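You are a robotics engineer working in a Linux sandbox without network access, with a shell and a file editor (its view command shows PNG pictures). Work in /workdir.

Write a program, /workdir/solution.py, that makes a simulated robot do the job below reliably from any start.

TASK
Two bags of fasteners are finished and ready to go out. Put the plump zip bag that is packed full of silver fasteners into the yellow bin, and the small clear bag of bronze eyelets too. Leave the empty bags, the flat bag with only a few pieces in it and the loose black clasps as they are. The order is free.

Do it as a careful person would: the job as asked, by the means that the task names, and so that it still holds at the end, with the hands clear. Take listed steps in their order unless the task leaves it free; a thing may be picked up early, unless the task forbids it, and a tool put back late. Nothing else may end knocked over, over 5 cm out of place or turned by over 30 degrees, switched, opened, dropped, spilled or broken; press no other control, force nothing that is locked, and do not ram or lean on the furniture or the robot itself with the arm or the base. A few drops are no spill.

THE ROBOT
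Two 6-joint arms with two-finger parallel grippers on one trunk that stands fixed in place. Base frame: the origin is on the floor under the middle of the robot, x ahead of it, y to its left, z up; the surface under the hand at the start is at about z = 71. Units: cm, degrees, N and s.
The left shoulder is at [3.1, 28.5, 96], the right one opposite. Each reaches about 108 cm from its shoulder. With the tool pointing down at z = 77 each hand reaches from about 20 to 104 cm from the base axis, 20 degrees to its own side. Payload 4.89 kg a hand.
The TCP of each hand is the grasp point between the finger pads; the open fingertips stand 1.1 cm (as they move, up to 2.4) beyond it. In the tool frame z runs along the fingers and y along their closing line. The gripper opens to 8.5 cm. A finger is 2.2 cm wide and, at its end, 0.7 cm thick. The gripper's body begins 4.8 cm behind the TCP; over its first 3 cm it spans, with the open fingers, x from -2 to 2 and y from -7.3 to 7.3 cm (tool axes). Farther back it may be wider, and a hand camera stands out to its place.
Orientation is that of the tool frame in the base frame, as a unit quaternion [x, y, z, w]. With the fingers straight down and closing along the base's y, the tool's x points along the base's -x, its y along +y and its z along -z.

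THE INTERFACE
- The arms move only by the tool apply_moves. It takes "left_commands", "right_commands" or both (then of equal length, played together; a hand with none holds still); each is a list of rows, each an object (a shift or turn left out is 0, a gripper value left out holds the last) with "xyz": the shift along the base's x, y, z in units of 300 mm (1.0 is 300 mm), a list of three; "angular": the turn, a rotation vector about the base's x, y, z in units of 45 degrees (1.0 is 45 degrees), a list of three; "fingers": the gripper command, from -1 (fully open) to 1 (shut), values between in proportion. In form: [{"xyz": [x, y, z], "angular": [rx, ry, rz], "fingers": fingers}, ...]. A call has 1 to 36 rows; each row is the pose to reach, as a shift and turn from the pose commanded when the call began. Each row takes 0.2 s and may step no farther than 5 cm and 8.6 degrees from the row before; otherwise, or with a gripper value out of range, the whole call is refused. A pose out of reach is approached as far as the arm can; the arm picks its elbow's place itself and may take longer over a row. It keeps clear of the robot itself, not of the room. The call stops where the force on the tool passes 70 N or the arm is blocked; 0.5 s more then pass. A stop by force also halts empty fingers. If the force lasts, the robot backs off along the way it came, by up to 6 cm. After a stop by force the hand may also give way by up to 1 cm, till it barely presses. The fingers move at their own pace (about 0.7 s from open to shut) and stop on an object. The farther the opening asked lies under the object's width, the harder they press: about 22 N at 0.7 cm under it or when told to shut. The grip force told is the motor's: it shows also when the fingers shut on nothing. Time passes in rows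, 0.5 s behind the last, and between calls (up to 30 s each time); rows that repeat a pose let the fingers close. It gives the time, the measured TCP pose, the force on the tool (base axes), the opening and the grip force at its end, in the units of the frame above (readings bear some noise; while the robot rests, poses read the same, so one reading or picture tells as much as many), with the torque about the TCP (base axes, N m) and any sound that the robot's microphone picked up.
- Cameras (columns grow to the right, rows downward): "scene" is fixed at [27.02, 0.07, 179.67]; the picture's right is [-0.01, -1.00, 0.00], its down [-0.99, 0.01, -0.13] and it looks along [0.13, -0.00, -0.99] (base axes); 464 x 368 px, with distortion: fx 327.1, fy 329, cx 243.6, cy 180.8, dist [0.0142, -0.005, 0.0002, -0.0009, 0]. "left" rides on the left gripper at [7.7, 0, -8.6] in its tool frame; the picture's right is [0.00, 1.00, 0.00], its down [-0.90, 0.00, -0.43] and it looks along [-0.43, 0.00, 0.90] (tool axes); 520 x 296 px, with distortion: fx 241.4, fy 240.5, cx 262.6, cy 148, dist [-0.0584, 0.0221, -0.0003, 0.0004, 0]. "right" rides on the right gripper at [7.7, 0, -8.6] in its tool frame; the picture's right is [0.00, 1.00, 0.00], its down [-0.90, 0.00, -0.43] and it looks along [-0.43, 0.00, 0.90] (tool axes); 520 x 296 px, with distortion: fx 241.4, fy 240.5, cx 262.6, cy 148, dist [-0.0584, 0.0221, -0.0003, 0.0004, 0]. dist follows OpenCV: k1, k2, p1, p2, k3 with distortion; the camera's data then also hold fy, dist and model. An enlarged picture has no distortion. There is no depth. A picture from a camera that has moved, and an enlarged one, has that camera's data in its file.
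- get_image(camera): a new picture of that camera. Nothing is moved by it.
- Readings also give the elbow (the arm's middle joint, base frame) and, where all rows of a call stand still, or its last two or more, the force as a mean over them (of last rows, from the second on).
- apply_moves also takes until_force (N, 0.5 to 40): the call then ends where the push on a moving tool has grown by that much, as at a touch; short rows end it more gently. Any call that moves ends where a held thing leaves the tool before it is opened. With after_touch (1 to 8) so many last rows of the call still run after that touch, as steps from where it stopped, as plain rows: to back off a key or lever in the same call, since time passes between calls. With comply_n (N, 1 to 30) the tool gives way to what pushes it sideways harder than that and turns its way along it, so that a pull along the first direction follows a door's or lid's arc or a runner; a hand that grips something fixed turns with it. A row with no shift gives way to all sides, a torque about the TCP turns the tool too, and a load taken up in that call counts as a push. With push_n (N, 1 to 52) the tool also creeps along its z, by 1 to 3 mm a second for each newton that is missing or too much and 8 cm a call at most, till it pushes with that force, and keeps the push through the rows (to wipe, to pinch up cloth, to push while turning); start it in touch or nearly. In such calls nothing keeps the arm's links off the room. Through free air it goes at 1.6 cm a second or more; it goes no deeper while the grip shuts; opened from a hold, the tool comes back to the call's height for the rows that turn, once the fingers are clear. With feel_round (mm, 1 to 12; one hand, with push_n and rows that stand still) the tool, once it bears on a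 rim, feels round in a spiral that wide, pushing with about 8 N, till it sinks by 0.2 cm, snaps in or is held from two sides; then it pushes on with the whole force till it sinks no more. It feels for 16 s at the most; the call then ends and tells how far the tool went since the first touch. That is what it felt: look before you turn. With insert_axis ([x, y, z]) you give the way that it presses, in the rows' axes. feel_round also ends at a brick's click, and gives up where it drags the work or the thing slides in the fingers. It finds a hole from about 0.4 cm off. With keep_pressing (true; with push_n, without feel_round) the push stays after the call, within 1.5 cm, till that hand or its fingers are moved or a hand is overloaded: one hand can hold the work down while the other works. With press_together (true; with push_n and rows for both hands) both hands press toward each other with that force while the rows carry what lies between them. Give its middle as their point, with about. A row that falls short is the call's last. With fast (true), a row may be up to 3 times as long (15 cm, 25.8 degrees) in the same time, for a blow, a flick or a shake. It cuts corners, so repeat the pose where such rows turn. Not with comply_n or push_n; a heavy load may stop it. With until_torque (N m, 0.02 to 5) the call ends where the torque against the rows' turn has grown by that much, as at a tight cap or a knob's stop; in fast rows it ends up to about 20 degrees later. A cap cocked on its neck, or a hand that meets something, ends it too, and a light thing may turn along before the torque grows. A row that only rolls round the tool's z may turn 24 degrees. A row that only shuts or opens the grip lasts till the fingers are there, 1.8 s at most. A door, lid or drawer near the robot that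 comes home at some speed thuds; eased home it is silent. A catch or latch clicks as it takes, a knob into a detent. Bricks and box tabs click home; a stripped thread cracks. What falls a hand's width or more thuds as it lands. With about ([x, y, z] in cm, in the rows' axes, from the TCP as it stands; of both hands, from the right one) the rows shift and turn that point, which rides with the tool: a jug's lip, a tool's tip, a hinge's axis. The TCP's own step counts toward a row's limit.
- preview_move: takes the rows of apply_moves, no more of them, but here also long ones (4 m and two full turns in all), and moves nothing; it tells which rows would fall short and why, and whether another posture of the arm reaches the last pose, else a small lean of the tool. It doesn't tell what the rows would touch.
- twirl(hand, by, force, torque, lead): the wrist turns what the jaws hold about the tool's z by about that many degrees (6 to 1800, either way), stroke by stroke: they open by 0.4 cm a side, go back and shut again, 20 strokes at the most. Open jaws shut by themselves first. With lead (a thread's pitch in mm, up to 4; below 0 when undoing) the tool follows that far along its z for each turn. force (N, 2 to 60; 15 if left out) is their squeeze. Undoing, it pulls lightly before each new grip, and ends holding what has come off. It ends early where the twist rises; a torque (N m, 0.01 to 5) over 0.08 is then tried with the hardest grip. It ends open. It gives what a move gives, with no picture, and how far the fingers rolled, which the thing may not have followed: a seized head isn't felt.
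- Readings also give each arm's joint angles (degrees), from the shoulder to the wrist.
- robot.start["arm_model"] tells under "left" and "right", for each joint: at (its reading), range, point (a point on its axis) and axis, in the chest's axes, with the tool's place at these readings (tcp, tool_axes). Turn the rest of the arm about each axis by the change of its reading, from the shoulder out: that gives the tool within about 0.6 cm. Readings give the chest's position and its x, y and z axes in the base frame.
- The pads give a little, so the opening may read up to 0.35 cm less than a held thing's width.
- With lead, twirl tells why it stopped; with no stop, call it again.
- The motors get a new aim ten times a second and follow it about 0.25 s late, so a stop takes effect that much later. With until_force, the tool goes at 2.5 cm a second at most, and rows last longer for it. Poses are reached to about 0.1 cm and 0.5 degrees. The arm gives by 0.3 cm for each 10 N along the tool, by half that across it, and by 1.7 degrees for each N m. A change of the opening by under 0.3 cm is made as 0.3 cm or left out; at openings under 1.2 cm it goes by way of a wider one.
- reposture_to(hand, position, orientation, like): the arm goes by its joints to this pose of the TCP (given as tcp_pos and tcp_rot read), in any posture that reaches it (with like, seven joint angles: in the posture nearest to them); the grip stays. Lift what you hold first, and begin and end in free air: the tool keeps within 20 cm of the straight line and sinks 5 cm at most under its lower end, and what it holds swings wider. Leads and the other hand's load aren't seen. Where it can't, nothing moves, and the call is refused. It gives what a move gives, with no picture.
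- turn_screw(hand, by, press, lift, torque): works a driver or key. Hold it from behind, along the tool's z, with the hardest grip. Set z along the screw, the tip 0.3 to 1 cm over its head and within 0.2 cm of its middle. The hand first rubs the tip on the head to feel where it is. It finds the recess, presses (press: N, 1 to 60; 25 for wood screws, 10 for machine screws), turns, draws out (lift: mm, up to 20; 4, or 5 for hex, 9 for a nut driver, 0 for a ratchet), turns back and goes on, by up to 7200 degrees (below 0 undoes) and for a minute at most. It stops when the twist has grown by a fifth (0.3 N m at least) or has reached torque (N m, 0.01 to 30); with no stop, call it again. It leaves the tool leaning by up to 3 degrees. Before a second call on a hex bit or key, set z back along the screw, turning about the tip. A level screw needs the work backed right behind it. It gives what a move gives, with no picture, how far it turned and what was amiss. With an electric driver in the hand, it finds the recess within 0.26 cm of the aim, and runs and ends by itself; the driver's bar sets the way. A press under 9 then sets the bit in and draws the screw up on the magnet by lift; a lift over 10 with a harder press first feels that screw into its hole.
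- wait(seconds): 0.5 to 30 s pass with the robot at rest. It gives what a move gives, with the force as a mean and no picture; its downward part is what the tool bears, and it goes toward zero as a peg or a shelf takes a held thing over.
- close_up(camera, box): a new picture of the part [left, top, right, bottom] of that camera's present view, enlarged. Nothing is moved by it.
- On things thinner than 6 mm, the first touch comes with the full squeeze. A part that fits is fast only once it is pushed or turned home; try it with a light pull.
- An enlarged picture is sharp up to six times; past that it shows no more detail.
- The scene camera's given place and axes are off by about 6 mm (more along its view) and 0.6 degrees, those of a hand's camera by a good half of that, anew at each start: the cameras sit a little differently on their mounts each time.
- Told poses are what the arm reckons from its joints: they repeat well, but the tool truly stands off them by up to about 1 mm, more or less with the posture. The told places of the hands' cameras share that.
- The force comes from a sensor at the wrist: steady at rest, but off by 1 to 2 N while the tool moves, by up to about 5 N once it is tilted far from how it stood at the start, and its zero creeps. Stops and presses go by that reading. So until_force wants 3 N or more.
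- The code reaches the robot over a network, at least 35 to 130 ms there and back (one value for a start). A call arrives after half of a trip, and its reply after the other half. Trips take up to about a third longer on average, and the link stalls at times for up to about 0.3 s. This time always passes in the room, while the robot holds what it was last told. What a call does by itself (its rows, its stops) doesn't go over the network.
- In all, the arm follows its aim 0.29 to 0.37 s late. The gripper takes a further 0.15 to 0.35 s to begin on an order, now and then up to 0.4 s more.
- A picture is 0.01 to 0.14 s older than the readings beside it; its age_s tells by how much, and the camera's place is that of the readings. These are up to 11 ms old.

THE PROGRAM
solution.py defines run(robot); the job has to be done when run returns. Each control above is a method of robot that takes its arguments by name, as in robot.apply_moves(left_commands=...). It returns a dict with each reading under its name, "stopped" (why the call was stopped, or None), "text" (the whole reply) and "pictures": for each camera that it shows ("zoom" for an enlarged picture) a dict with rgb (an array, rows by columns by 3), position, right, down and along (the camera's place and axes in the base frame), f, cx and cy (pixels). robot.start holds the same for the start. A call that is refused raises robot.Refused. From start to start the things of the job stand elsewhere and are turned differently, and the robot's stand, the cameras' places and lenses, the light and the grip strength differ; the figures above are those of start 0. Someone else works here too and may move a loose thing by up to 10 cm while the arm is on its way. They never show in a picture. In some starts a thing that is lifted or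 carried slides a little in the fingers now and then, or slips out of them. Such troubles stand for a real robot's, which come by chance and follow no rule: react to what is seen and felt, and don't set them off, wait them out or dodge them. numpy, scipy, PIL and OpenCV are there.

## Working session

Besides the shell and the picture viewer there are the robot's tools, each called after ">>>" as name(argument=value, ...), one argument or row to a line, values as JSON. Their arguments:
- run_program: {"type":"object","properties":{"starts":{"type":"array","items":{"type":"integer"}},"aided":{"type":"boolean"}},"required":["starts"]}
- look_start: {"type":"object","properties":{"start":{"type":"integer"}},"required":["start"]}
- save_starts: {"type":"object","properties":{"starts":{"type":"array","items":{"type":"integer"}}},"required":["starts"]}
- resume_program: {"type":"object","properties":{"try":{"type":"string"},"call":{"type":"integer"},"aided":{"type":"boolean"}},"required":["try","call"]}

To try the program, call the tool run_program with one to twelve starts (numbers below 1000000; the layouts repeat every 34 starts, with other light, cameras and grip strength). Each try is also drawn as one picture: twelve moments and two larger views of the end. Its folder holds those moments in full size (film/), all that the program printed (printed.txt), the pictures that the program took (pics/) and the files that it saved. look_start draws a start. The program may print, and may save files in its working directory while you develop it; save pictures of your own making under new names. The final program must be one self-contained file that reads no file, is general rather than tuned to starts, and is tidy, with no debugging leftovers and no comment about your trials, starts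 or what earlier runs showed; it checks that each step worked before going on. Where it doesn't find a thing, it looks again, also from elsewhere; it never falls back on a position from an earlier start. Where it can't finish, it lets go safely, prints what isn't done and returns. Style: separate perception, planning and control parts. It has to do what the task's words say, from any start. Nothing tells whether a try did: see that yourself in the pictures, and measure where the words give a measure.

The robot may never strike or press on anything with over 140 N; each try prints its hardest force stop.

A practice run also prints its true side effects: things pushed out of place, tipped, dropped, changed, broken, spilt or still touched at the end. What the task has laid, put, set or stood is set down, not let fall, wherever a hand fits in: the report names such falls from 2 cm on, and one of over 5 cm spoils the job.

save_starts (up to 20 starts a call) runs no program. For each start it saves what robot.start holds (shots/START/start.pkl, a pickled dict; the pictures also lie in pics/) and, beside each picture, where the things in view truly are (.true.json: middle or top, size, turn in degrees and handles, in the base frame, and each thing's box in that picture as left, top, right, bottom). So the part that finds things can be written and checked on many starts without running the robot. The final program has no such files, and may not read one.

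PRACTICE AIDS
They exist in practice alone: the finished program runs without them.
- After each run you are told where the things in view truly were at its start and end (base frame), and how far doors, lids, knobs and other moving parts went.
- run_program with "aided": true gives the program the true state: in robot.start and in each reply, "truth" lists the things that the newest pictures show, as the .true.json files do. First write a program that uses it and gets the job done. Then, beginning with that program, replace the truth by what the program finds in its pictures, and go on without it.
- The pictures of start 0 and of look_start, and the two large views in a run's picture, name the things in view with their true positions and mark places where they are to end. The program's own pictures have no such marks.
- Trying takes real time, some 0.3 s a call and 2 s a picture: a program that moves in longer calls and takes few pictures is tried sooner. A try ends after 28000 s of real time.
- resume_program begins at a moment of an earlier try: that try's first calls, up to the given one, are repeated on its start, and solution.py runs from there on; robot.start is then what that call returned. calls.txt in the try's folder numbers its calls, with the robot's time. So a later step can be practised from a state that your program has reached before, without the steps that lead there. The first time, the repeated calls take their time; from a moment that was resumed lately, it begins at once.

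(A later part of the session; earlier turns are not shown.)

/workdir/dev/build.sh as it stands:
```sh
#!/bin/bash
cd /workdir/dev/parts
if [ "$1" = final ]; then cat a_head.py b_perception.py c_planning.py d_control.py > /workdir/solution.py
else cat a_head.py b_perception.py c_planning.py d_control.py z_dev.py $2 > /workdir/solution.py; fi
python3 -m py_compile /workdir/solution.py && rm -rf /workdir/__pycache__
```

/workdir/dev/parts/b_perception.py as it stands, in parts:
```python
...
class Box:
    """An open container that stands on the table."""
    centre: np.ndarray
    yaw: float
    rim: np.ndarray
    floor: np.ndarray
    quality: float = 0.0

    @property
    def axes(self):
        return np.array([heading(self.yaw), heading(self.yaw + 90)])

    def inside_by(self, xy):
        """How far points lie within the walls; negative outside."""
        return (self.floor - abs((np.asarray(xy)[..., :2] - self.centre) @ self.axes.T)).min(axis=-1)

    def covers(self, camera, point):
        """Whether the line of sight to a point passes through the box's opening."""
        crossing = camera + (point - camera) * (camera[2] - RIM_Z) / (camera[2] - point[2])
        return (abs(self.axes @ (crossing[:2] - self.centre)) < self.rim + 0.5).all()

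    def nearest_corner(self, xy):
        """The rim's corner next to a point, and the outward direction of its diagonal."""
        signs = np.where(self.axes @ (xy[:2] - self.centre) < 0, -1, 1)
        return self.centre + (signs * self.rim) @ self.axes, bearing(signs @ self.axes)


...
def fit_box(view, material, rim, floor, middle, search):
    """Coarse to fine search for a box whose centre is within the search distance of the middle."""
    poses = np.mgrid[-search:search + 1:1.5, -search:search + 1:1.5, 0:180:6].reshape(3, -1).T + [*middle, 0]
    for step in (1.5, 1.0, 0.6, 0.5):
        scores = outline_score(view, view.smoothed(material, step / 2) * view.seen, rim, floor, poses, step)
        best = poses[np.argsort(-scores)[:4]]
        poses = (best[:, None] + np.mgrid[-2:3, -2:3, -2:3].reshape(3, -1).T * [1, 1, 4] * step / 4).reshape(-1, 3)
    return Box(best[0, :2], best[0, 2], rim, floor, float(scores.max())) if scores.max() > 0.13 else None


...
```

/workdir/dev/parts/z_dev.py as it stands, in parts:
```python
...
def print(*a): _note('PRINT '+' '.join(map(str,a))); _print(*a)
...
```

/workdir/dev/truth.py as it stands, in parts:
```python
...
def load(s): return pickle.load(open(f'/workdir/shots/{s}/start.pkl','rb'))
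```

```bash
cd /workdir && python3 - <<'EOF'
import json,glob,collections
c=collections.Counter()
for f in sorted(glob.glob('/workdir/shots/*/pics/000_scene.true.json')):
    d=json.load(open(f))
    d=d if isinstance(d,list) else d.get('things',d)
    for o in d:
        if o['name'] in('dispatch bin','clasp tub','filled snap bag'):
            k='centre' if 'centre' in o else 'top'
            c[(o['name'],k,o[k][2],str(o.get('size')))]+=1
for k,v in sorted(c.items()): print(k,v)
EOF
cd dev/parts && python3 - <<'EOF'
def sub(path, old, new):
    s=open(path).read()
    assert s.count(old)==1,(path,old,s.count(old))
    open(path,'w').write(s.replace(old,new))
sub('b_perception.py',"    quality: float = 0.0\n","")
sub('b_perception.py',"rim, floor, float(scores.max())) if","rim, floor) if")
EOF
cd /workdir && dev/build.sh final; grep -n "quality" dev/*.py | head; cat dev/v22.py
```

```text
('clasp tub', 'centre', 75.0, '[11.2, 16.6, 8.0]') 29
('dispatch bin', 'centre', 74.9, '[18.0, 24.0, 8.0]') 5
('dispatch bin', 'centre', 75.0, '[18.0, 24.0, 8.0]') 6
('dispatch bin', 'top', 71.3, '[15.8, 21.8]') 4
('dispatch bin', 'top', 71.4, '[15.8, 21.8]') 35
('filled snap bag', 'centre', 71.9, '[5.1, 8.8, 1.7]') 40
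dev/v5.py:11:            F.append([*(b.centre-c[:2]),wrap(b.yaw-o['yaw']-90,180),b.quality])
dev/v7.py:18:        if o and b: E.append([distance(b.centre,o.get('top',o.get('centre'))),abs(wrap(b.yaw-o['yaw']-90,180)),b.quality])
from t0 import *
import sys
from multiprocessing import Pool
def one(d):
    out=[];S,L=loadrun(d); last={}; b=TS(S,'dispatch bin'); B=Box(np.array(b.get('centre',b.get('top'))[:2]),b['yaw']+90,BIN_RIM,BIN_FLOOR); ns=0
    for p,sh in L:
        for n in('filled snap bag','bronze eyelet bag'):
            if T(p,n): last[n]=T(p,n)['centre']
        if p['cam']=='scene' and not sh.enlarged: continue
        if p['cam']!='scene' and (p['tcp'][2]<95 or p['gap']<7): continue
        ns+=p['cam']=='scene'
        if ns>4: break
        free=[c for c in last.values() if c[2]<73.2 and B.inside_by(np.array(c))<0 and distance(c,B.centre)>11]
        raw=[k for k in find_clumps(TopView(sh,WORKSPACE,BAG_Z)) if not any(distance(k.xy,c)<4 for c in last.values())]
        if raw: out.append(f'{d[8:]} {p["n"]} {p["cam"]} raw false {np.round(raw[0].xy)} {raw[0].glint:.1f}')
        r=find_bag(SNAPS,sh,B)
        vis=[c for c in free if project(p,np.array(c))[2]]
        if r is None: out.append('ok' if not vis else f'{d[8:]} {p["n"]} {p["cam"]} MISS {vis}')
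        else: out.append('ok' if any(distance(r.position,c)<4.5 for c in free) else f'{d[8:]} {p["n"]} {p["cam"]} FALSE {r.position}')
    return out
if __name__=='__main__':
    R=sum(Pool(2).map(one,sum([sorted(glob.glob('../runs/'+g)) for g in sys.argv[1:]],[])),[]); print(R.count('ok'),'ok'); print('\n'.join(r for r in R if r!='ok'))
```

>>> run_program(
  starts=[1021,1022,1023,1024,1025,1026,1027,1030,1037,1038,1040,1041],
  aided=false,
)

```text
start 1021: the program ran to its end; ended at 175 s after 104 calls; force stops 0; side effects: none; picture: runs/022_start1021/film.png
truly, at the start (base frame, cm): filled snap bag middle [50.8, 26.7, 71.9], turned -58.0 degrees; dispatch bin top [34.2, 12.6, 71.4], turned 31.0 degrees; bronze eyelet bag middle [78.1, -15.2, 79.6], turned -170.0 degrees; clasp tub middle [71.6, -16.0, 75.0], turned 130.0 degrees; stray snap socket middle [56.4, 36.6, 71.2], turned 135.0 degrees; bright brass button middle [44.7, 35.0, 71.3], turned -165.0 degrees; dished antique brass button middle [46.1, 37.7, 71.3], turned 155.0 degrees; navy thread cone middle [57.5, -10.2, 76.6], turned 135.0 degrees; flat antique brass button middle [43.9, 36.7, 71.3], turned 135.0 degrees; pearl-faced button middle [46.8, 39.7, 71.3], turned -105.0 degrees; dark-faced brass button middle [44.2, 38.6, 71.3], turned -145.0 degrees; bright brass button middle [44.8, 40.8, 71.3], turned -125.0 degrees; flat antique brass button middle [42.6, 40.1, 71.3], turned 175.0 degrees; small button middle [53.0, 46.1, 71.2], turned -101.0 degrees; small button middle [50.2, 46.4, 71.2], turned 135.0 degrees; small button middle [51.7, 46.8, 71.2], turned -132.0 degrees
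truly, at the end (base frame, cm): filled snap bag middle [33.6, 14.9, 72.4]; dispatch bin top [34.2, 12.6, 71.4], turned 32.0 degrees; bronze eyelet bag middle [35.9, 9.1, 72.7]
The bag of silver fasteners is in the bin.
The bag of bronze eyelets is in the bin.

start 1022: the program ran to its end; ended at 184 s after 102 calls; force stops 0; side effects: none; picture: runs/022_start1022/film.png
truly, at the start (base frame, cm): filled snap bag middle [61.8, 21.8, 71.9], turned -113.0 degrees; dispatch bin top [19.9, 26.0, 71.3], turned 26.0 degrees; bronze eyelet bag middle [74.6, -18.8, 79.6], turned -170.0 degrees; dispatch bin middle [19.8, 26.0, 74.9], turned 26.0 degrees; bright brass button middle [41.2, 31.4, 71.3], turned -165.0 degrees; flat antique brass button middle [40.4, 33.2, 71.3], turned 135.0 degrees; dark-faced brass button middle [40.7, 35.1, 71.3], turned -145.0 degrees; flat antique brass button middle [39.1, 36.6, 71.3], turned 175.0 degrees; dished antique brass button middle [42.6, 34.1, 71.3], turned 155.0 degrees; bright brass button middle [41.2, 37.3, 71.3], turned -125.0 degrees; pearl-faced button middle [43.2, 36.1, 71.3], turned -105.0 degrees; small button middle [46.7, 42.8, 71.2], turned 135.0 degrees; navy thread cone middle [54.0, -13.8, 76.6], turned 135.0 degrees; stray snap socket middle [52.9, 33.1, 71.2], turned 135.0 degrees; small button middle [46.6, 44.5, 71.2], turned 166.0 degrees; small button middle [48.1, 43.2, 71.2], turned -132.0 degrees
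truly, at the end (base frame, cm): filled snap bag middle [24.4, 20.5, 72.0]; dispatch bin top [19.9, 26.0, 71.3], turned 26.0 degrees; bronze eyelet bag middle [22.9, 23.8, 72.7]
The bag of silver fasteners is in the bin.
The bag of bronze eyelets is in the bin.

start 1023: the program ran to its end; ended at 188 s after 108 calls; force stops 0; side effects: none; picture: runs/022_start1023/film.png
truly, at the start (base frame, cm): filled snap bag middle [64.7, 19.7, 71.9], turned 62.0 degrees; dispatch bin top [32.2, 15.6, 71.4], turned -112.0 degrees; bronze eyelet bag middle [74.6, -18.8, 79.6], turned -170.0 degrees; clasp tub middle [68.0, -19.6, 75.0], turned 130.0 degrees; navy thread cone middle [54.0, -13.8, 76.6], turned 135.0 degrees; snap tray middle [66.2, 36.5, 73.5], turned 132.0 degrees; stray snap socket middle [52.9, 33.1, 71.2], turned 135.0 degrees; snap stud middle [70.6, 31.3, 71.6], turned 55.0 degrees; snap socket middle [70.1, 32.6, 71.6], turned 95.0 degrees; part-filled zip bag middle [70.8, 31.5, 71.6]; snap socket middle [71.7, 30.5, 71.6], turned 15.0 degrees; snap socket middle [71.7, 32.1, 71.6], turned -65.0 degrees; snap stud middle [71.2, 33.4, 71.6], turned -25.0 degrees; snap stud middle [72.7, 31.3, 71.6], turned -105.0 degrees; snap socket middle [72.3, 34.1, 71.6], turned -145.0 degrees; snap socket middle [73.8, 32.1, 71.6], turned 135.0 degrees
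truly, at the end (base frame, cm): filled snap bag middle [33.6, 14.6, 72.3]; dispatch bin top [32.2, 15.6, 71.4], turned -112.0 degrees; bronze eyelet bag middle [29.5, 17.1, 72.7]
The bag of silver fasteners is in the bin.
The bag of bronze eyelets is in the bin.

start 1024: the program ran to its end; ended at 177 s after 107 calls; force stops 0; side effects: none; picture: runs/022_start1024/film.png
truly, at the start (base frame, cm): filled snap bag middle [46.8, 22.4, 71.9], turned 58.0 degrees; dispatch bin top [31.0, 8.8, 71.4], turned -101.0 degrees; bronze eyelet bag middle [67.5, -18.8, 79.6], turned -170.0 degrees; clasp tub middle [61.0, -19.6, 75.0], turned 130.0 degrees; navy thread cone middle [46.9, -13.8, 76.6], turned 135.0 degrees; empty zip bag middle [73.2, -1.5, 73.5]; empty zip bag middle [74.6, -1.7, 73.3]; empty zip bag middle [73.4, -0.5, 73.3]; snap socket middle [64.6, 30.5, 71.6], turned 15.0 degrees; snap stud middle [65.7, 31.3, 71.6], turned -105.0 degrees; snap stud middle [63.5, 31.3, 71.6], turned 55.0 degrees; part-filled zip bag middle [63.8, 31.5, 71.6]; snap socket middle [64.6, 32.1, 71.6], turned -65.0 degrees; snap socket middle [66.7, 32.1, 71.6], turned 135.0 degrees; snap socket middle [63.1, 32.6, 71.6], turned 95.0 degrees; snap stud middle [65.6, 32.9, 71.6], turned 175.0 degrees
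truly, at the end (base frame, cm): filled snap bag middle [33.0, 8.5, 72.3]; dispatch bin top [31.0, 8.8, 71.4], turned -101.0 degrees; bronze eyelet bag middle [28.8, 8.2, 72.5]
The bag of silver fasteners is in the bin.
The bag of bronze eyelets is in the bin.

start 1025: the program ran to its end; ended at 219 s after 122 calls; force stops 0; side effects: none; picture: runs/022_start1025/film.png
truly, at the start (base frame, cm): filled snap bag middle [56.6, -22.3, 71.9], turned 33.0 degrees; dispatch bin top [39.4, 6.6, 71.4], turned -33.0 degrees; bronze eyelet bag middle [44.5, -66.0, 79.6], turned 145.0 degrees; clasp tub middle [39.3, -61.9, 75.0], turned 85.0 degrees; bright brass button middle [56.4, -6.9, 71.3], turned 150.0 degrees; flat antique brass button middle [57.0, -5.0, 71.3], turned 90.0 degrees; navy thread cone middle [33.5, -47.9, 76.6], turned 90.0 degrees; dark-faced brass button middle [58.6, -3.9, 71.3], turned 170.0 degrees; dished antique brass button middle [59.3, -5.9, 71.3], turned 110.0 degrees; flat antique brass button middle [58.5, -1.7, 71.3], turned 130.0 degrees; pearl-faced button middle [61.1, -5.0, 71.3], turned -150.0 degrees; bright brass button middle [60.5, -2.8, 71.3], turned -170.0 degrees; empty zip bag middle [60.7, -57.8, 73.5]; empty zip bag middle [61.6, -58.9, 73.3]; empty zip bag middle [61.6, -57.2, 73.3]; small button middle [68.3, -2.7, 71.2], turned 90.0 degrees
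truly, at the end (base frame, cm): filled snap bag middle [36.9, 4.3, 72.4]; dispatch bin top [39.4, 6.6, 71.4], turned -33.0 degrees; bronze eyelet bag middle [40.6, 9.0, 72.5]
Setback: the bag is not between the fingers
The bag of silver fasteners is in the bin.
The bag of bronze eyelets is in the bin.

start 1026: the program ran to its end; ended at 182 s after 99 calls; force stops 0; side effects: none; picture: runs/022_start1026/film.png
truly, at the start (base frame, cm): filled snap bag middle [49.5, 29.3, 71.9], turned 49.0 degrees; dispatch bin top [39.5, 13.2, 71.4], turned -132.0 degrees; bronze eyelet bag middle [71.1, -15.2, 79.6], turned -170.0 degrees; stray snap socket middle [49.4, 36.6, 71.2], turned 135.0 degrees; snap tray middle [62.7, 40.0, 73.5], turned 132.0 degrees; small button middle [46.0, 46.1, 71.2], turned -101.0 degrees; small button middle [45.9, 47.5, 71.2], turned -70.0 degrees; small button middle [44.6, 46.8, 71.2], turned -132.0 degrees; small button middle [43.2, 46.4, 71.2], turned 135.0 degrees; small button middle [45.9, 49.1, 71.2], turned 85.0 degrees; small button middle [44.5, 48.5, 71.2], turned -39.0 degrees; pearl-faced button middle [39.7, 39.7, 71.3], turned -105.0 degrees; small button middle [43.1, 48.0, 71.2], turned 166.0 degrees; dished antique brass button middle [39.1, 37.7, 71.3], turned 155.0 degrees; small button middle [44.6, 49.9, 71.2], turned 23.0 degrees; small button middle [45.9, 50.8, 71.2], turned 147.0 degrees
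truly, at the end (base frame, cm): filled snap bag middle [36.1, 15.9, 72.3]; dispatch bin top [39.5, 13.2, 71.4], turned -132.0 degrees; bronze eyelet bag middle [42.2, 10.5, 72.5]
The bag of silver fasteners is in the bin.
The bag of bronze eyelets is in the bin.

start 1027: the program ran to its end; ended at 250 s after 138 calls; force stops 0; side effects: none; picture: runs/022_start1027/film.png
truly, at the start (base frame, cm): filled snap bag middle [32.8, 10.8, 71.9], turned 179.0 degrees; dispatch bin top [17.4, 29.2, 71.3], turned 132.0 degrees; bronze eyelet bag middle [71.1, -15.3, 79.6], turned -170.0 degrees; bright brass button middle [37.7, 35.0, 71.3], turned -165.0 degrees; flat antique brass button middle [36.8, 36.7, 71.3], turned 135.0 degrees; dispatch bin middle [17.4, 29.2, 74.9], turned 132.0 degrees; dark-faced brass button middle [37.1, 38.6, 71.3], turned -145.0 degrees; dished antique brass button middle [39.1, 37.7, 71.3], turned 155.0 degrees; flat antique brass button middle [35.5, 40.1, 71.3], turned 175.0 degrees; pearl-faced button middle [39.7, 39.7, 71.3], turned -105.0 degrees; bright brass button middle [37.7, 40.8, 71.3], turned -125.0 degrees; stray snap socket middle [49.4, 36.6, 71.2], turned 135.0 degrees; navy thread cone middle [50.5, -10.3, 76.6], turned 135.0 degrees; small button middle [43.2, 46.3, 71.2], turned 135.0 degrees; small button middle [44.6, 46.8, 71.2], turned -132.0 degrees; small button middle [46.0, 46.0, 71.2], turned -101.0 degrees
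truly, at the end (base frame, cm): filled snap bag middle [23.9, 29.4, 72.2]; dispatch bin top [17.8, 29.6, 71.3], turned 135.0 degrees; bronze eyelet bag middle [21.3, 30.8, 72.9]
Setback: the bag is not between the fingers
The bag of silver fasteners is in the bin.
The bag of bronze eyelets is in the bin.

start 1030: the program ran to its end; ended at 182 s after 101 calls; force stops 0; side effects: none; picture: runs/022_start1030/film.png
truly, at the start (base frame, cm): filled snap bag middle [51.1, -10.9, 71.9], turned -60.0 degrees; dispatch bin top [33.5, 26.4, 71.4], turned 136.0 degrees; bronze eyelet bag middle [78.1, -22.3, 79.6], turned -170.0 degrees; stray snap socket middle [56.4, 29.5, 71.2], turned 135.0 degrees; dished antique brass button middle [48.3, 31.0, 71.3], turned 162.0 degrees; snap tray middle [69.7, 33.0, 73.5], turned 132.0 degrees; bright brass button middle [46.6, 26.8, 71.3], turned 152.0 degrees; flat antique brass button middle [46.4, 31.1, 71.3], turned 163.0 degrees; pearl-faced button middle [47.0, 33.1, 71.3], turned -102.0 degrees; navy thread cone middle [57.5, -17.3, 76.6], turned 135.0 degrees; small button middle [53.0, 39.0, 71.2], turned -101.0 degrees; dark-faced brass button middle [45.1, 32.6, 71.3], turned -118.0 degrees; small button middle [51.7, 39.7, 71.2], turned -132.0 degrees; bright brass button middle [45.6, 34.7, 71.3], turned -126.0 degrees; small button middle [52.9, 40.5, 71.2], turned -70.0 degrees; small button middle [50.2, 39.3, 71.2], turned 135.0 degrees
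truly, at the end (base frame, cm): filled snap bag middle [32.4, 23.9, 72.3]; dispatch bin top [33.5, 26.4, 71.4], turned 136.0 degrees; bronze eyelet bag middle [36.1, 28.5, 72.4]
The bag of silver fasteners is in the bin.
The bag of bronze eyelets is in the bin.

start 1037: the program ran to its end; ended at 230 s after 127 calls; force stops 0; side effects: none; picture: runs/022_start1037/film.png
truly, at the start (base frame, cm): filled snap bag middle [61.7, 29.2, 71.9], turned -101.0 degrees; dispatch bin top [30.5, 27.0, 71.4], turned -85.0 degrees; bronze eyelet bag middle [78.1, -15.2, 79.6], turned -170.0 degrees; navy thread cone middle [57.5, -10.2, 76.6], turned 135.0 degrees; clasp tub middle [71.6, -16.0, 75.0], turned 130.0 degrees; snap tray middle [69.7, 40.0, 73.5], turned 132.0 degrees; small button middle [53.0, 46.1, 71.2], turned -101.0 degrees; small button middle [52.9, 47.5, 71.2], turned -70.0 degrees; small button middle [53.0, 49.1, 71.2], turned 85.0 degrees; small button middle [51.7, 46.8, 71.2], turned -132.0 degrees; small button middle [53.0, 50.8, 71.2], turned 147.0 degrees; small button middle [51.5, 48.5, 71.2], turned -39.0 degrees; small button middle [51.7, 49.9, 71.2], turned 23.0 degrees; stray snap socket middle [56.4, 36.6, 71.2], turned 135.0 degrees; small button middle [50.2, 46.4, 71.2], turned 135.0 degrees; small button middle [50.2, 48.0, 71.2], turned 166.0 degrees
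truly, at the end (base frame, cm): filled snap bag middle [34.4, 26.7, 72.4]; dispatch bin top [30.5, 27.0, 71.4], turned -85.0 degrees; bronze eyelet bag middle [25.9, 26.4, 72.4]
Setback: the bag is not between the fingers
The bag of silver fasteners is in the bin.
The bag of bronze eyelets is in the bin.

start 1038: the program ran to its end; ended at 166 s after 100 calls; force stops 0; side effects: none; picture: runs/022_start1038/film.png
truly, at the start (base frame, cm): filled snap bag middle [47.3, 7.6, 71.9], turned -154.0 degrees; dispatch bin top [19.8, 25.4, 71.3], turned 32.0 degrees; bronze eyelet bag middle [74.6, -18.8, 79.6], turned -170.0 degrees; dispatch bin middle [19.7, 25.4, 74.9], turned 32.0 degrees; bright brass button middle [41.2, 31.4, 71.3], turned -165.0 degrees; flat antique brass button middle [40.4, 33.2, 71.3], turned 135.0 degrees; dark-faced brass button middle [40.7, 35.1, 71.3], turned -145.0 degrees; flat antique brass button middle [39.1, 36.6, 71.3], turned 175.0 degrees; dished antique brass button middle [42.6, 34.1, 71.3], turned 155.0 degrees; bright brass button middle [41.2, 37.3, 71.3], turned -125.0 degrees; pearl-faced button middle [43.2, 36.1, 71.3], turned -105.0 degrees; small button middle [46.7, 42.8, 71.2], turned 135.0 degrees; navy thread cone middle [54.0, -13.8, 76.6], turned 135.0 degrees; stray snap socket middle [52.9, 33.1, 71.2], turned 135.0 degrees; small button middle [46.6, 44.5, 71.2], turned 166.0 degrees; small button middle [48.1, 43.2, 71.2], turned -132.0 degrees
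truly, at the end (base frame, cm): filled snap bag middle [25.0, 21.1, 72.1]; dispatch bin top [19.7, 25.5, 71.3], turned 32.0 degrees; bronze eyelet bag middle [23.2, 22.6, 73.5]
The bag of silver fasteners is in the bin.
The bag of bronze eyelets is in the bin.

start 1040: the program ran to its end; ended at 181 s after 99 calls; force stops 0; side effects: none; picture: runs/022_start1040/film.png
truly, at the start (base frame, cm): filled snap bag middle [57.5, 21.5, 71.9], turned -100.0 degrees; dispatch bin top [21.3, 29.0, 71.3], turned 46.0 degrees; bronze eyelet bag middle [74.6, -11.7, 79.6], turned -170.0 degrees; dispatch bin middle [21.3, 29.0, 74.9], turned 46.0 degrees; bright brass button middle [41.2, 38.5, 71.3], turned -165.0 degrees; flat antique brass button middle [40.4, 40.3, 71.3], turned 135.0 degrees; dark-faced brass button middle [40.7, 42.2, 71.3], turned -145.0 degrees; dished antique brass button middle [42.6, 41.2, 71.3], turned 155.0 degrees; flat antique brass button middle [39.1, 43.7, 71.3], turned 175.0 degrees; bright brass button middle [41.2, 44.3, 71.3], turned -125.0 degrees; pearl-faced button middle [43.2, 43.2, 71.3], turned -105.0 degrees; stray snap socket middle [52.9, 40.1, 71.2], turned 135.0 degrees; small button middle [46.7, 49.9, 71.2], turned 135.0 degrees; navy thread cone middle [54.0, -6.7, 76.6], turned 135.0 degrees; small button middle [48.1, 50.3, 71.2], turned -132.0 degrees; small button middle [49.5, 49.6, 71.2], turned -101.0 degrees
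truly, at the end (base frame, cm): filled snap bag middle [24.9, 26.5, 72.0]; dispatch bin top [21.3, 29.0, 71.3], turned 46.0 degrees; bronze eyelet bag middle [23.2, 28.3, 73.5]
The bag of silver fasteners is in the bin.
The bag of bronze eyelets is in the bin.

start 1041: the program ran to its end; ended at 223 s after 128 calls; force stops 0; side effects: none; picture: runs/022_start1041/film.png
truly, at the start (base frame, cm): filled snap bag middle [53.8, 9.9, 71.9], turned 106.0 degrees; dispatch bin top [31.0, 16.8, 71.4], turned 28.0 degrees; bronze eyelet bag middle [71.1, -15.2, 79.6], turned -170.0 degrees; clasp tub middle [64.5, -16.0, 75.0], turned 130.0 degrees; navy thread cone middle [50.5, -10.2, 76.6], turned 135.0 degrees; empty zip bag middle [70.5, 16.5, 73.1]; snap stud middle [67.0, 34.9, 71.6], turned 55.0 degrees; part-filled zip bag middle [67.3, 35.0, 71.6]; stray snap socket middle [49.4, 36.6, 71.2], turned 135.0 degrees; snap socket middle [68.2, 34.1, 71.6], turned 15.0 degrees; snap socket middle [66.6, 36.1, 71.6], turned 95.0 degrees; snap tray middle [62.6, 40.0, 73.5], turned 132.0 degrees; empty zip bag middle [69.0, 12.0, 73.0]; snap socket middle [68.1, 35.6, 71.6], turned -65.0 degrees; snap stud middle [69.2, 34.9, 71.6], turned -105.0 degrees; snap stud middle [67.7, 36.9, 71.6], turned -25.0 degrees
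truly, at the end (base frame, cm): filled snap bag middle [32.0, 13.6, 72.3]; dispatch bin top [31.0, 16.8, 71.4], turned 28.0 degrees; bronze eyelet bag middle [31.0, 17.6, 72.9]
Setback: the bag is not between the fingers
The bag of silver fasteners is in the bin.
The bag of bronze eyelets is in the bin.
```

View /workdir/runs/022_start1027/film.png

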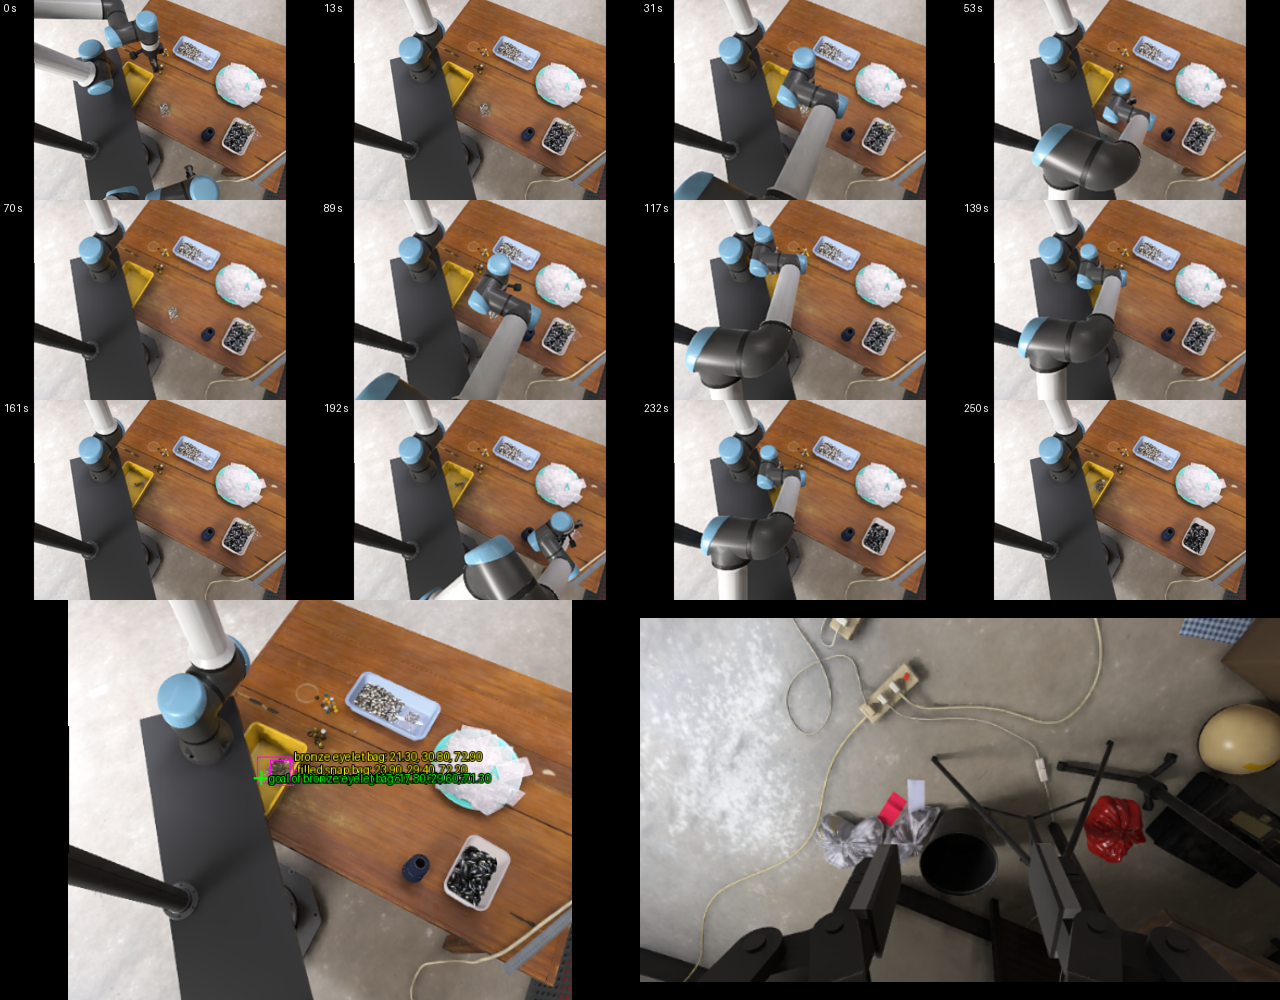

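View /workdir/runs/022_start1038/film.png

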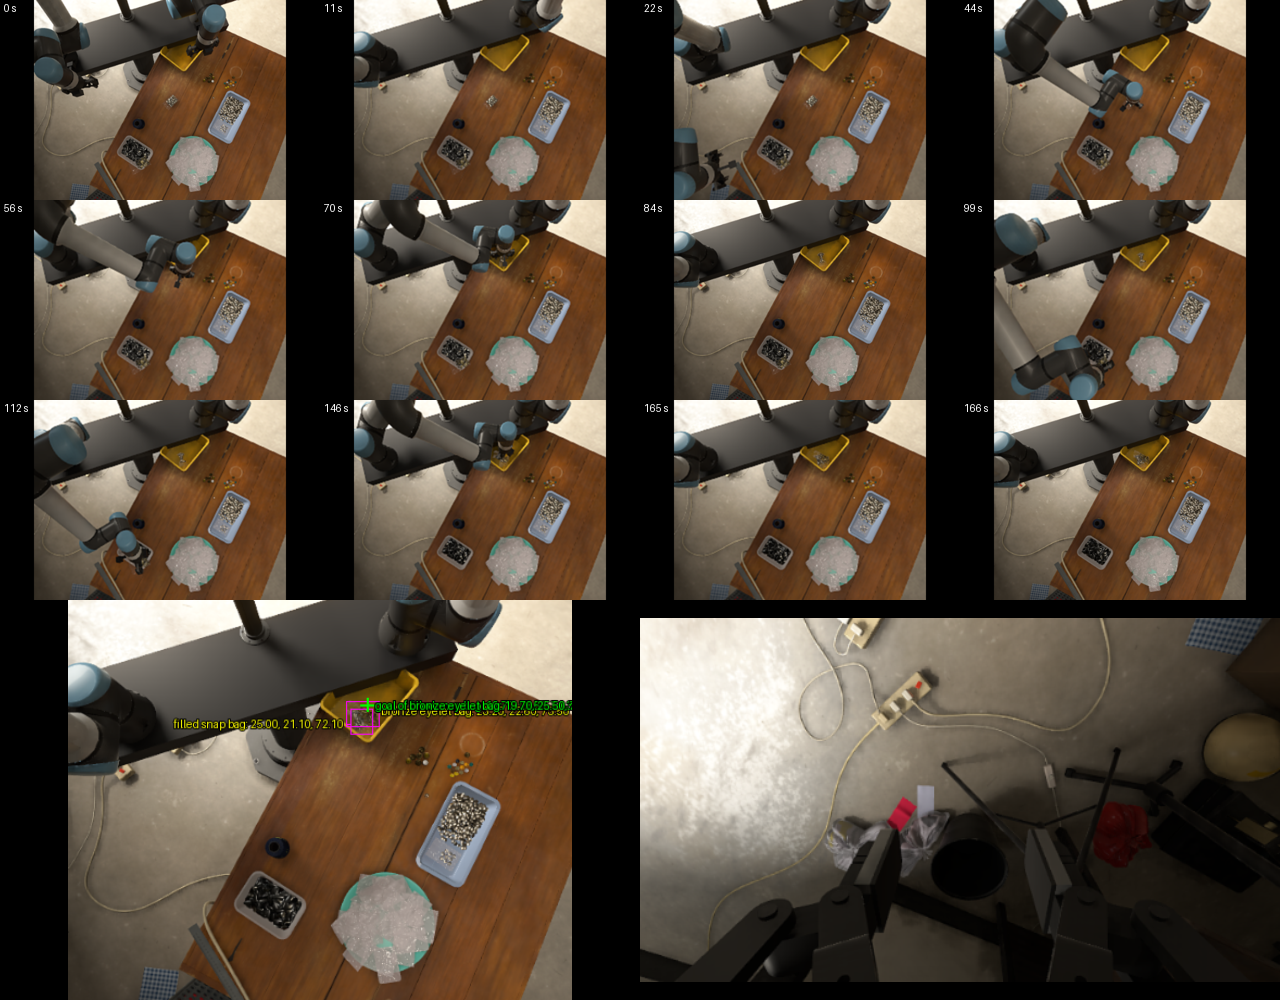

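```bash
cd /workdir; ls runs/022_start1027 runs/022_start1027/film; python3 - <<'EOF'
import numpy as np
D={1021:([33.6,14.9],[35.9,9.1],[34.2,12.6],32),1022:([24.4,20.5],[22.9,23.8],[19.9,26.0],26),1023:([33.6,14.6],[29.5,17.1],[32.2,15.6],-112),
1024:([33,8.5],[28.8,8.2],[31,8.8],-101),1025:([36.9,4.3],[40.6,9],[39.4,6.6],-33),1026:([36.1,15.9],[42.2,10.5],[39.5,13.2],-132),
1027:([23.9,29.4],[21.3,30.8],[17.8,29.6],135),1030:([32.4,23.9],[36.1,28.5],[33.5,26.4],136),1037:([34.4,26.7],[25.9,26.4],[30.5,27],-85),
1038:([25,21.1],[23.2,22.6],[19.7,25.5],32),1040:([24.9,26.5],[23.2,28.3],[21.3,29],46),1041:([32,13.6],[31,17.6],[31,16.8],28)}
for s,(a,b,c,y) in D.items():
    t=np.radians(y); A=np.array([[np.cos(t),np.sin(t)],[-np.sin(t),np.cos(t)]])
    print(s,[round(float((np.array([7.9,10.9])-abs(A@(np.array(p)-c))).min()),1) for p in(a,b)])
EOF
```

```text
runs/022_start1027:
calls.txt
film
film.png
pics
printed.txt
solution.py

runs/022_start1027/film:
00_0s.png
01_13s.png
02_31s.png
03_53s.png
04_70s.png
05_89s.png
06_117s.png
07_139s.png
08_161s.png
09_192s.png
10_232s.png
11_250s.png
1021 [7.2, 7.0]
1022 [4.0, 6.2]
1023 [7.5, 7.5]
1024 [7.8, 6.9]
1025 [7.1, 7.6]
1026 [6.6, 7.1]
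1027 [3.4, 6.3]
1030 [7.0, 7.5]
1037 [7.0, 6.3]
1038 [4.4, 6.5]
1040 [6.6, 7.1]
1041 [7.3, 7.5]
```

>>> run_program(
  starts=[2040,2048,2049,2051,2052,2053,2054,2055,2056,2059,2062],
  aided=false,
)

```text
start 2040: the program ran to its end; ended at 180 s after 105 calls; force stops 0; side effects: none; picture: runs/023_start2040/film.png
truly, at the start (base frame, cm): filled snap bag middle [41.0, -3.8, 71.9], turned -19.0 degrees; dispatch bin top [30.6, 22.9, 71.4], turned -37.0 degrees; bronze eyelet bag middle [74.6, -18.8, 79.6], turned -170.0 degrees; clasp tub middle [68.0, -19.6, 75.0], turned 130.0 degrees; navy thread cone middle [54.0, -13.8, 76.6], turned 135.0 degrees; stray snap socket middle [52.9, 33.1, 71.2], turned 135.0 degrees; dished antique brass button middle [42.6, 34.1, 71.3], turned 155.0 degrees; flat antique brass button middle [40.4, 33.2, 71.3], turned 135.0 degrees; pearl-faced button middle [43.2, 36.2, 71.3], turned -105.0 degrees; dark-faced brass button middle [40.7, 35.1, 71.3], turned -145.0 degrees; dispatch bin middle [30.6, 22.9, 75.0], turned -37.0 degrees; snap tray middle [66.2, 36.5, 73.5], turned 132.0 degrees; bright brass button middle [41.2, 37.3, 71.3], turned -125.0 degrees; snap stud middle [70.6, 31.3, 71.6], turned 55.0 degrees; empty zip bag middle [74.0, 12.9, 73.1]; part-filled zip bag middle [70.8, 31.5, 71.6]
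truly, at the end (base frame, cm): filled snap bag middle [27.5, 21.1, 72.4]; dispatch bin top [30.6, 22.9, 71.4], turned -37.0 degrees; bronze eyelet bag middle [32.6, 24.8, 72.4]
The bag of silver fasteners is in the bin.
The bag of bronze eyelets is in the bin.

start 2048: the program ran to its end; ended at 173 s after 101 calls; force stops 0; side effects: none; picture: runs/023_start2048/film.png
truly, at the start (base frame, cm): filled snap bag middle [49.7, -2.0, 71.9], turned -130.0 degrees; dispatch bin top [31.4, 23.4, 71.4], turned -128.0 degrees; bronze eyelet bag middle [74.6, -18.8, 79.6], turned -170.0 degrees; clasp tub middle [68.0, -19.6, 75.0], turned 130.0 degrees; snap tray middle [66.2, 36.5, 73.5], turned 132.0 degrees; snap stud middle [70.6, 31.3, 71.6], turned 55.0 degrees; part-filled zip bag middle [70.8, 31.5, 71.6]; snap socket middle [70.1, 32.6, 71.6], turned 95.0 degrees; snap socket middle [71.7, 30.5, 71.6], turned 15.0 degrees; snap socket middle [71.7, 32.1, 71.6], turned -65.0 degrees; snap stud middle [71.2, 33.4, 71.6], turned -25.0 degrees; snap stud middle [72.7, 31.3, 71.6], turned -105.0 degrees; snap stud middle [72.7, 32.9, 71.6], turned 175.0 degrees; snap socket middle [72.3, 34.1, 71.6], turned -145.0 degrees; snap socket middle [73.8, 32.1, 71.6], turned 135.0 degrees; navy thread cone middle [54.0, -13.8, 76.6], turned 135.0 degrees
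truly, at the end (base frame, cm): filled snap bag middle [36.4, 21.3, 72.4]; dispatch bin top [31.4, 23.4, 71.4], turned -128.0 degrees; bronze eyelet bag middle [31.5, 23.7, 72.7]
The bag of silver fasteners is in the bin.
The bag of bronze eyelets is in the bin.

start 2049: the program ran to its end; ended at 182 s after 100 calls; force stops 0; side effects: none; picture: runs/023_start2049/film.png
truly, at the start (base frame, cm): filled snap bag middle [64.0, 22.3, 71.9], turned 51.0 degrees; dispatch bin top [34.6, 12.3, 71.4], turned -40.0 degrees; bronze eyelet bag middle [78.1, -22.3, 79.6], turned -170.0 degrees; snap tray middle [69.7, 33.0, 73.5], turned 132.0 degrees; snap socket middle [73.7, 29.1, 71.6], turned 95.0 degrees; snap stud middle [74.1, 27.8, 71.6], turned 55.0 degrees; part-filled zip bag middle [74.4, 28.0, 71.6]; snap stud middle [74.7, 29.8, 71.6], turned -25.0 degrees; snap socket middle [75.2, 28.5, 71.6], turned -65.0 degrees; snap socket middle [75.2, 27.0, 71.6], turned 15.0 degrees; snap socket middle [75.8, 30.6, 71.6], turned -145.0 degrees; snap stud middle [76.3, 27.8, 71.6], turned -105.0 degrees; snap stud middle [76.2, 29.4, 71.6], turned 175.0 degrees; snap socket middle [77.3, 28.6, 71.6], turned 135.0 degrees; navy thread cone middle [57.5, -17.3, 76.6], turned 135.0 degrees; stray snap socket middle [56.4, 29.5, 71.2], turned 135.0 degrees
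truly, at the end (base frame, cm): filled snap bag middle [36.4, 15.3, 72.3]; dispatch bin top [34.7, 12.3, 71.4], turned -40.0 degrees; bronze eyelet bag middle [32.4, 9.6, 72.4]
The bag of silver fasteners is in the bin.
The bag of bronze eyelets is in the bin.

start 2051: the program ran to its end; ended at 183 s after 102 calls; force stops 0; side effects: none; picture: runs/023_start2051/film.png
truly, at the start (base frame, cm): filled snap bag middle [52.6, -2.8, 71.9], turned 114.0 degrees; dispatch bin top [31.5, 23.8, 71.4], turned -146.0 degrees; bronze eyelet bag middle [78.1, -15.2, 79.6], turned -170.0 degrees; navy thread cone middle [57.5, -10.2, 76.6], turned 135.0 degrees; clasp tub middle [71.6, -16.0, 75.0], turned 130.0 degrees; stray snap socket middle [56.4, 36.6, 71.2], turned 135.0 degrees; bright brass button middle [44.7, 35.0, 71.3], turned -165.0 degrees; dished antique brass button middle [46.1, 37.7, 71.3], turned 155.0 degrees; flat antique brass button middle [43.9, 36.7, 71.3], turned 135.0 degrees; pearl-faced button middle [46.8, 39.7, 71.3], turned -105.0 degrees; dark-faced brass button middle [44.2, 38.6, 71.3], turned -145.0 degrees; bright brass button middle [44.8, 40.8, 71.3], turned -125.0 degrees; snap tray middle [69.7, 40.0, 73.5], turned 132.0 degrees; flat antique brass button middle [42.6, 40.1, 71.3], turned 175.0 degrees; dispatch bin middle [31.5, 23.8, 75.0], turned -146.0 degrees; small button middle [53.0, 46.1, 71.2], turned -101.0 degrees
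truly, at the end (base frame, cm): filled snap bag middle [33.0, 22.0, 72.3]; dispatch bin top [31.5, 23.8, 71.4], turned -146.0 degrees; bronze eyelet bag middle [30.0, 26.4, 72.8]
The bag of silver fasteners is in the bin.
The bag of bronze eyelets is in the bin.

start 2052: the program ran to its end; ended at 168 s after 101 calls; force stops 0; side effects: none; picture: runs/023_start2052/film.png
truly, at the start (base frame, cm): filled snap bag middle [63.8, -8.3, 71.9], turned 111.0 degrees; dispatch bin top [53.8, 12.9, 71.4], turned 131.0 degrees; bronze eyelet bag middle [78.1, -22.3, 79.6], turned -170.0 degrees; navy thread cone middle [57.5, -17.3, 76.6], turned 135.0 degrees; clasp tub middle [71.6, -23.1, 75.0], turned 130.0 degrees; dispatch bin middle [53.8, 12.9, 75.0], turned 131.0 degrees; stray snap socket middle [56.4, 29.5, 71.2], turned 135.0 degrees; bright brass button middle [44.7, 27.9, 71.3], turned -165.0 degrees; dished antique brass button middle [46.1, 30.6, 71.3], turned 155.0 degrees; flat antique brass button middle [43.9, 29.7, 71.3], turned 135.0 degrees; pearl-faced button middle [46.8, 32.6, 71.3], turned -105.0 degrees; dark-faced brass button middle [44.2, 31.6, 71.3], turned -145.0 degrees; empty zip bag middle [76.0, 5.0, 73.0]; empty zip bag middle [77.5, 9.4, 73.1]; bright brass button middle [44.8, 33.7, 71.3], turned -125.0 degrees; flat antique brass button middle [42.6, 33.1, 71.3], turned 175.0 degrees
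truly, at the end (base frame, cm): filled snap bag middle [49.9, 10.9, 72.4]; dispatch bin top [53.8, 12.9, 71.4], turned 131.0 degrees; bronze eyelet bag middle [56.3, 14.2, 72.6]
The bag of silver fasteners is in the bin.
The bag of bronze eyelets is in the bin.

start 2053: the program ran to its end; ended at 183 s after 100 calls; force stops 0; side effects: none; picture: runs/023_start2053/film.png
truly, at the start (base frame, cm): filled snap bag middle [62.3, 16.5, 71.9], turned 1.0 degrees; dispatch bin top [32.2, 19.7, 71.4], turned -116.0 degrees; bronze eyelet bag middle [74.6, -18.8, 79.6], turned -170.0 degrees; snap tray middle [66.2, 36.5, 73.5], turned 132.0 degrees; navy thread cone middle [54.0, -13.8, 76.6], turned 135.0 degrees; snap socket middle [70.1, 32.6, 71.6], turned 95.0 degrees; snap stud middle [71.2, 33.4, 71.6], turned -25.0 degrees; snap socket middle [72.3, 34.1, 71.6], turned -145.0 degrees; snap stud middle [70.6, 31.3, 71.6], turned 55.0 degrees; part-filled zip bag middle [70.8, 31.5, 71.6]; snap socket middle [71.7, 32.1, 71.6], turned -65.0 degrees; snap stud middle [72.7, 32.9, 71.6], turned 175.0 degrees; stray snap socket middle [52.9, 33.1, 71.2], turned 135.0 degrees; snap socket middle [71.7, 30.5, 71.6], turned 15.0 degrees; snap stud middle [72.7, 31.3, 71.6], turned -105.0 degrees; snap socket middle [73.8, 32.1, 71.6], turned 135.0 degrees
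truly, at the end (base frame, cm): filled snap bag middle [35.3, 18.6, 72.3]; dispatch bin top [32.2, 19.7, 71.4], turned -116.0 degrees; bronze eyelet bag middle [29.1, 19.9, 72.4]
The bag of silver fasteners is in the bin.
The bag of bronze eyelets is in the bin.

start 2054: the program ran to its end; ended at 230 s after 134 calls; force stops 0; side effects: none; picture: runs/023_start2054/film.png
truly, at the start (base frame, cm): filled snap bag middle [58.5, 23.5, 71.9], turned 114.0 degrees; dispatch bin top [28.9, 19.9, 71.4], turned 178.0 degrees; bronze eyelet bag middle [78.1, -15.2, 79.6], turned -170.0 degrees; navy thread cone middle [57.5, -10.2, 76.6], turned 135.0 degrees; stray snap socket middle [56.4, 36.6, 71.2], turned 135.0 degrees; bright brass button middle [44.7, 35.0, 71.3], turned -165.0 degrees; dished antique brass button middle [46.1, 37.7, 71.3], turned 155.0 degrees; flat antique brass button middle [43.9, 36.7, 71.3], turned 135.0 degrees; pearl-faced button middle [46.8, 39.7, 71.3], turned -105.0 degrees; dark-faced brass button middle [44.2, 38.6, 71.3], turned -145.0 degrees; bright brass button middle [44.8, 40.8, 71.3], turned -125.0 degrees; flat antique brass button middle [42.6, 40.1, 71.3], turned 175.0 degrees; small button middle [53.0, 46.1, 71.2], turned -101.0 degrees; small button middle [50.2, 46.4, 71.2], turned 135.0 degrees; small button middle [51.7, 46.8, 71.2], turned -132.0 degrees; snap tray middle [69.7, 40.0, 73.5], turned 132.0 degrees
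truly, at the end (base frame, cm): filled snap bag middle [28.2, 21.4, 72.3]; dispatch bin top [28.9, 19.9, 71.4], turned 178.0 degrees; bronze eyelet bag middle [29.2, 15.9, 72.4]
Setback: the bag is not between the fingers
The bag of silver fasteners is in the bin.
The bag of bronze eyelets is in the bin.

start 2055: the program ran to its end; ended at 176 s after 102 calls; force stops 0; side effects: none; picture: runs/023_start2055/film.png
truly, at the start (base frame, cm): filled snap bag middle [55.2, 4.2, 71.9], turned -145.0 degrees; dispatch bin top [42.1, 15.7, 71.4], turned 129.0 degrees; bronze eyelet bag middle [74.6, -18.8, 79.6], turned -170.0 degrees; navy thread cone middle [54.0, -13.8, 76.6], turned 135.0 degrees; snap tray middle [66.2, 36.5, 73.5], turned 132.0 degrees; snap socket middle [70.1, 32.6, 71.6], turned 95.0 degrees; snap stud middle [70.6, 31.3, 71.6], turned 55.0 degrees; part-filled zip bag middle [70.8, 31.5, 71.6]; snap stud middle [71.2, 33.4, 71.6], turned -25.0 degrees; snap socket middle [71.7, 32.1, 71.6], turned -65.0 degrees; snap socket middle [72.3, 34.1, 71.6], turned -145.0 degrees; snap socket middle [71.7, 30.5, 71.6], turned 15.0 degrees; snap stud middle [72.7, 32.9, 71.6], turned 175.0 degrees; snap stud middle [72.7, 31.3, 71.6], turned -105.0 degrees; stray snap socket middle [52.9, 33.1, 71.2], turned 135.0 degrees; snap socket middle [73.8, 32.1, 71.6], turned 135.0 degrees
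truly, at the end (base frame, cm): filled snap bag middle [45.5, 16.7, 72.4]; dispatch bin top [42.1, 15.7, 71.4], turned 129.0 degrees; bronze eyelet bag middle [40.9, 12.6, 72.5]
The bag of silver fasteners is in the bin.
The bag of bronze eyelets is in the bin.

start 2056: the program ran to its end; ended at 180 s after 100 calls; force stops 0; side effects: none; picture: runs/023_start2056/film.png
truly, at the start (base frame, cm): filled snap bag middle [53.8, 25.5, 71.9], turned -111.0 degrees; dispatch bin top [39.5, 3.7, 71.4], turned 43.0 degrees; bronze eyelet bag middle [78.1, -15.2, 79.6], turned -170.0 degrees; clasp tub middle [71.6, -16.0, 75.0], turned 130.0 degrees; navy thread cone middle [57.5, -10.2, 76.6], turned 135.0 degrees; stray snap socket middle [56.4, 36.6, 71.2], turned 135.0 degrees; bright brass button middle [44.7, 35.0, 71.3], turned -165.0 degrees; dished antique brass button middle [46.1, 37.7, 71.3], turned 155.0 degrees; steel ruler middle [91.1, -33.8, 71.0], turned -163.0 degrees; pearl-faced button middle [46.8, 39.7, 71.3], turned -105.0 degrees; flat antique brass button middle [43.9, 36.7, 71.3], turned 135.0 degrees; empty zip bag middle [83.8, 2.0, 73.5]; snap tray middle [69.7, 40.0, 73.5], turned 132.0 degrees; dark-faced brass button middle [44.2, 38.6, 71.3], turned -145.0 degrees; empty zip bag middle [85.2, 1.8, 73.3]; bright brass button middle [44.8, 40.8, 71.3], turned -125.0 degrees
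truly, at the end (base frame, cm): filled snap bag middle [38.3, 5.9, 72.4]; dispatch bin top [39.5, 3.7, 71.4], turned 43.0 degrees; bronze eyelet bag middle [42.9, 0.3, 72.5]
The bag of silver fasteners is in the bin.
The bag of bronze eyelets is in the bin.

start 2059: the program ran to its end; ended at 221 s after 127 calls; force stops 0; side effects: none; picture: runs/023_start2059/film.png
truly, at the start (base frame, cm): filled snap bag middle [50.2, -1.7, 71.9], turned 47.0 degrees; dispatch bin top [32.7, 18.1, 71.4], turned 135.0 degrees; bronze eyelet bag middle [74.6, -18.8, 79.6], turned -170.0 degrees; snap stud middle [70.6, 31.3, 71.6], turned 55.0 degrees; part-filled zip bag middle [70.8, 31.5, 71.6]; snap socket middle [71.7, 30.5, 71.6], turned 15.0 degrees; snap tray middle [66.2, 36.5, 73.5], turned 132.0 degrees; clasp tub middle [68.0, -19.6, 75.0], turned 130.0 degrees; snap socket middle [70.1, 32.6, 71.6], turned 95.0 degrees; empty zip bag middle [74.0, 12.9, 73.1]; snap socket middle [71.7, 32.1, 71.6], turned -65.0 degrees; snap stud middle [72.7, 31.3, 71.6], turned -105.0 degrees; snap stud middle [71.2, 33.4, 71.6], turned -25.0 degrees; stray snap socket middle [52.9, 33.1, 71.2], turned 135.0 degrees; snap stud middle [72.7, 32.9, 71.6], turned 175.0 degrees; snap socket middle [73.8, 32.1, 71.6], turned 135.0 degrees
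truly, at the end (base frame, cm): filled snap bag middle [30.7, 16.2, 72.3]; dispatch bin top [32.7, 18.1, 71.4], turned 135.0 degrees; bronze eyelet bag middle [34.6, 20.5, 72.5]
Setback: the bag is not between the fingers
The bag of silver fasteners is in the bin.
The bag of bronze eyelets is in the bin.

start 2062: the program ran to its end; ended at 178 s after 98 calls; force stops 0; side effects: none; picture: runs/023_start2062/film.png
truly, at the start (base frame, cm): filled snap bag middle [59.7, 1.5, 71.9], turned 60.0 degrees; dispatch bin top [30.3, 17.6, 71.4], turned -86.0 degrees; bronze eyelet bag middle [78.1, -22.3, 79.6], turned -170.0 degrees; navy thread cone middle [57.5, -17.3, 76.6], turned 135.0 degrees; stray snap socket middle [56.4, 29.5, 71.2], turned 135.0 degrees; snap tray middle [69.7, 33.0, 73.5], turned 132.0 degrees; clasp tub middle [71.6, -23.1, 75.0], turned 130.0 degrees; snap stud middle [74.1, 27.8, 71.6], turned 55.0 degrees; snap socket middle [73.7, 29.1, 71.6], turned 95.0 degrees; part-filled zip bag middle [74.4, 28.0, 71.6]; snap socket middle [75.2, 27.0, 71.6], turned 15.0 degrees; snap socket middle [75.2, 28.5, 71.6], turned -65.0 degrees; snap stud middle [74.7, 29.8, 71.6], turned -25.0 degrees; snap stud middle [76.3, 27.8, 71.6], turned -105.0 degrees; snap stud middle [76.2, 29.4, 71.6], turned 175.0 degrees; snap socket middle [75.8, 30.6, 71.6], turned -145.0 degrees
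truly, at the end (base frame, cm): filled snap bag middle [33.0, 18.8, 72.3]; dispatch bin top [30.7, 18.0, 71.4], turned -86.0 degrees; bronze eyelet bag middle [27.0, 16.7, 72.3]
The bag of silver fasteners is in the bin.
The bag of bronze eyelets is in the bin.
```

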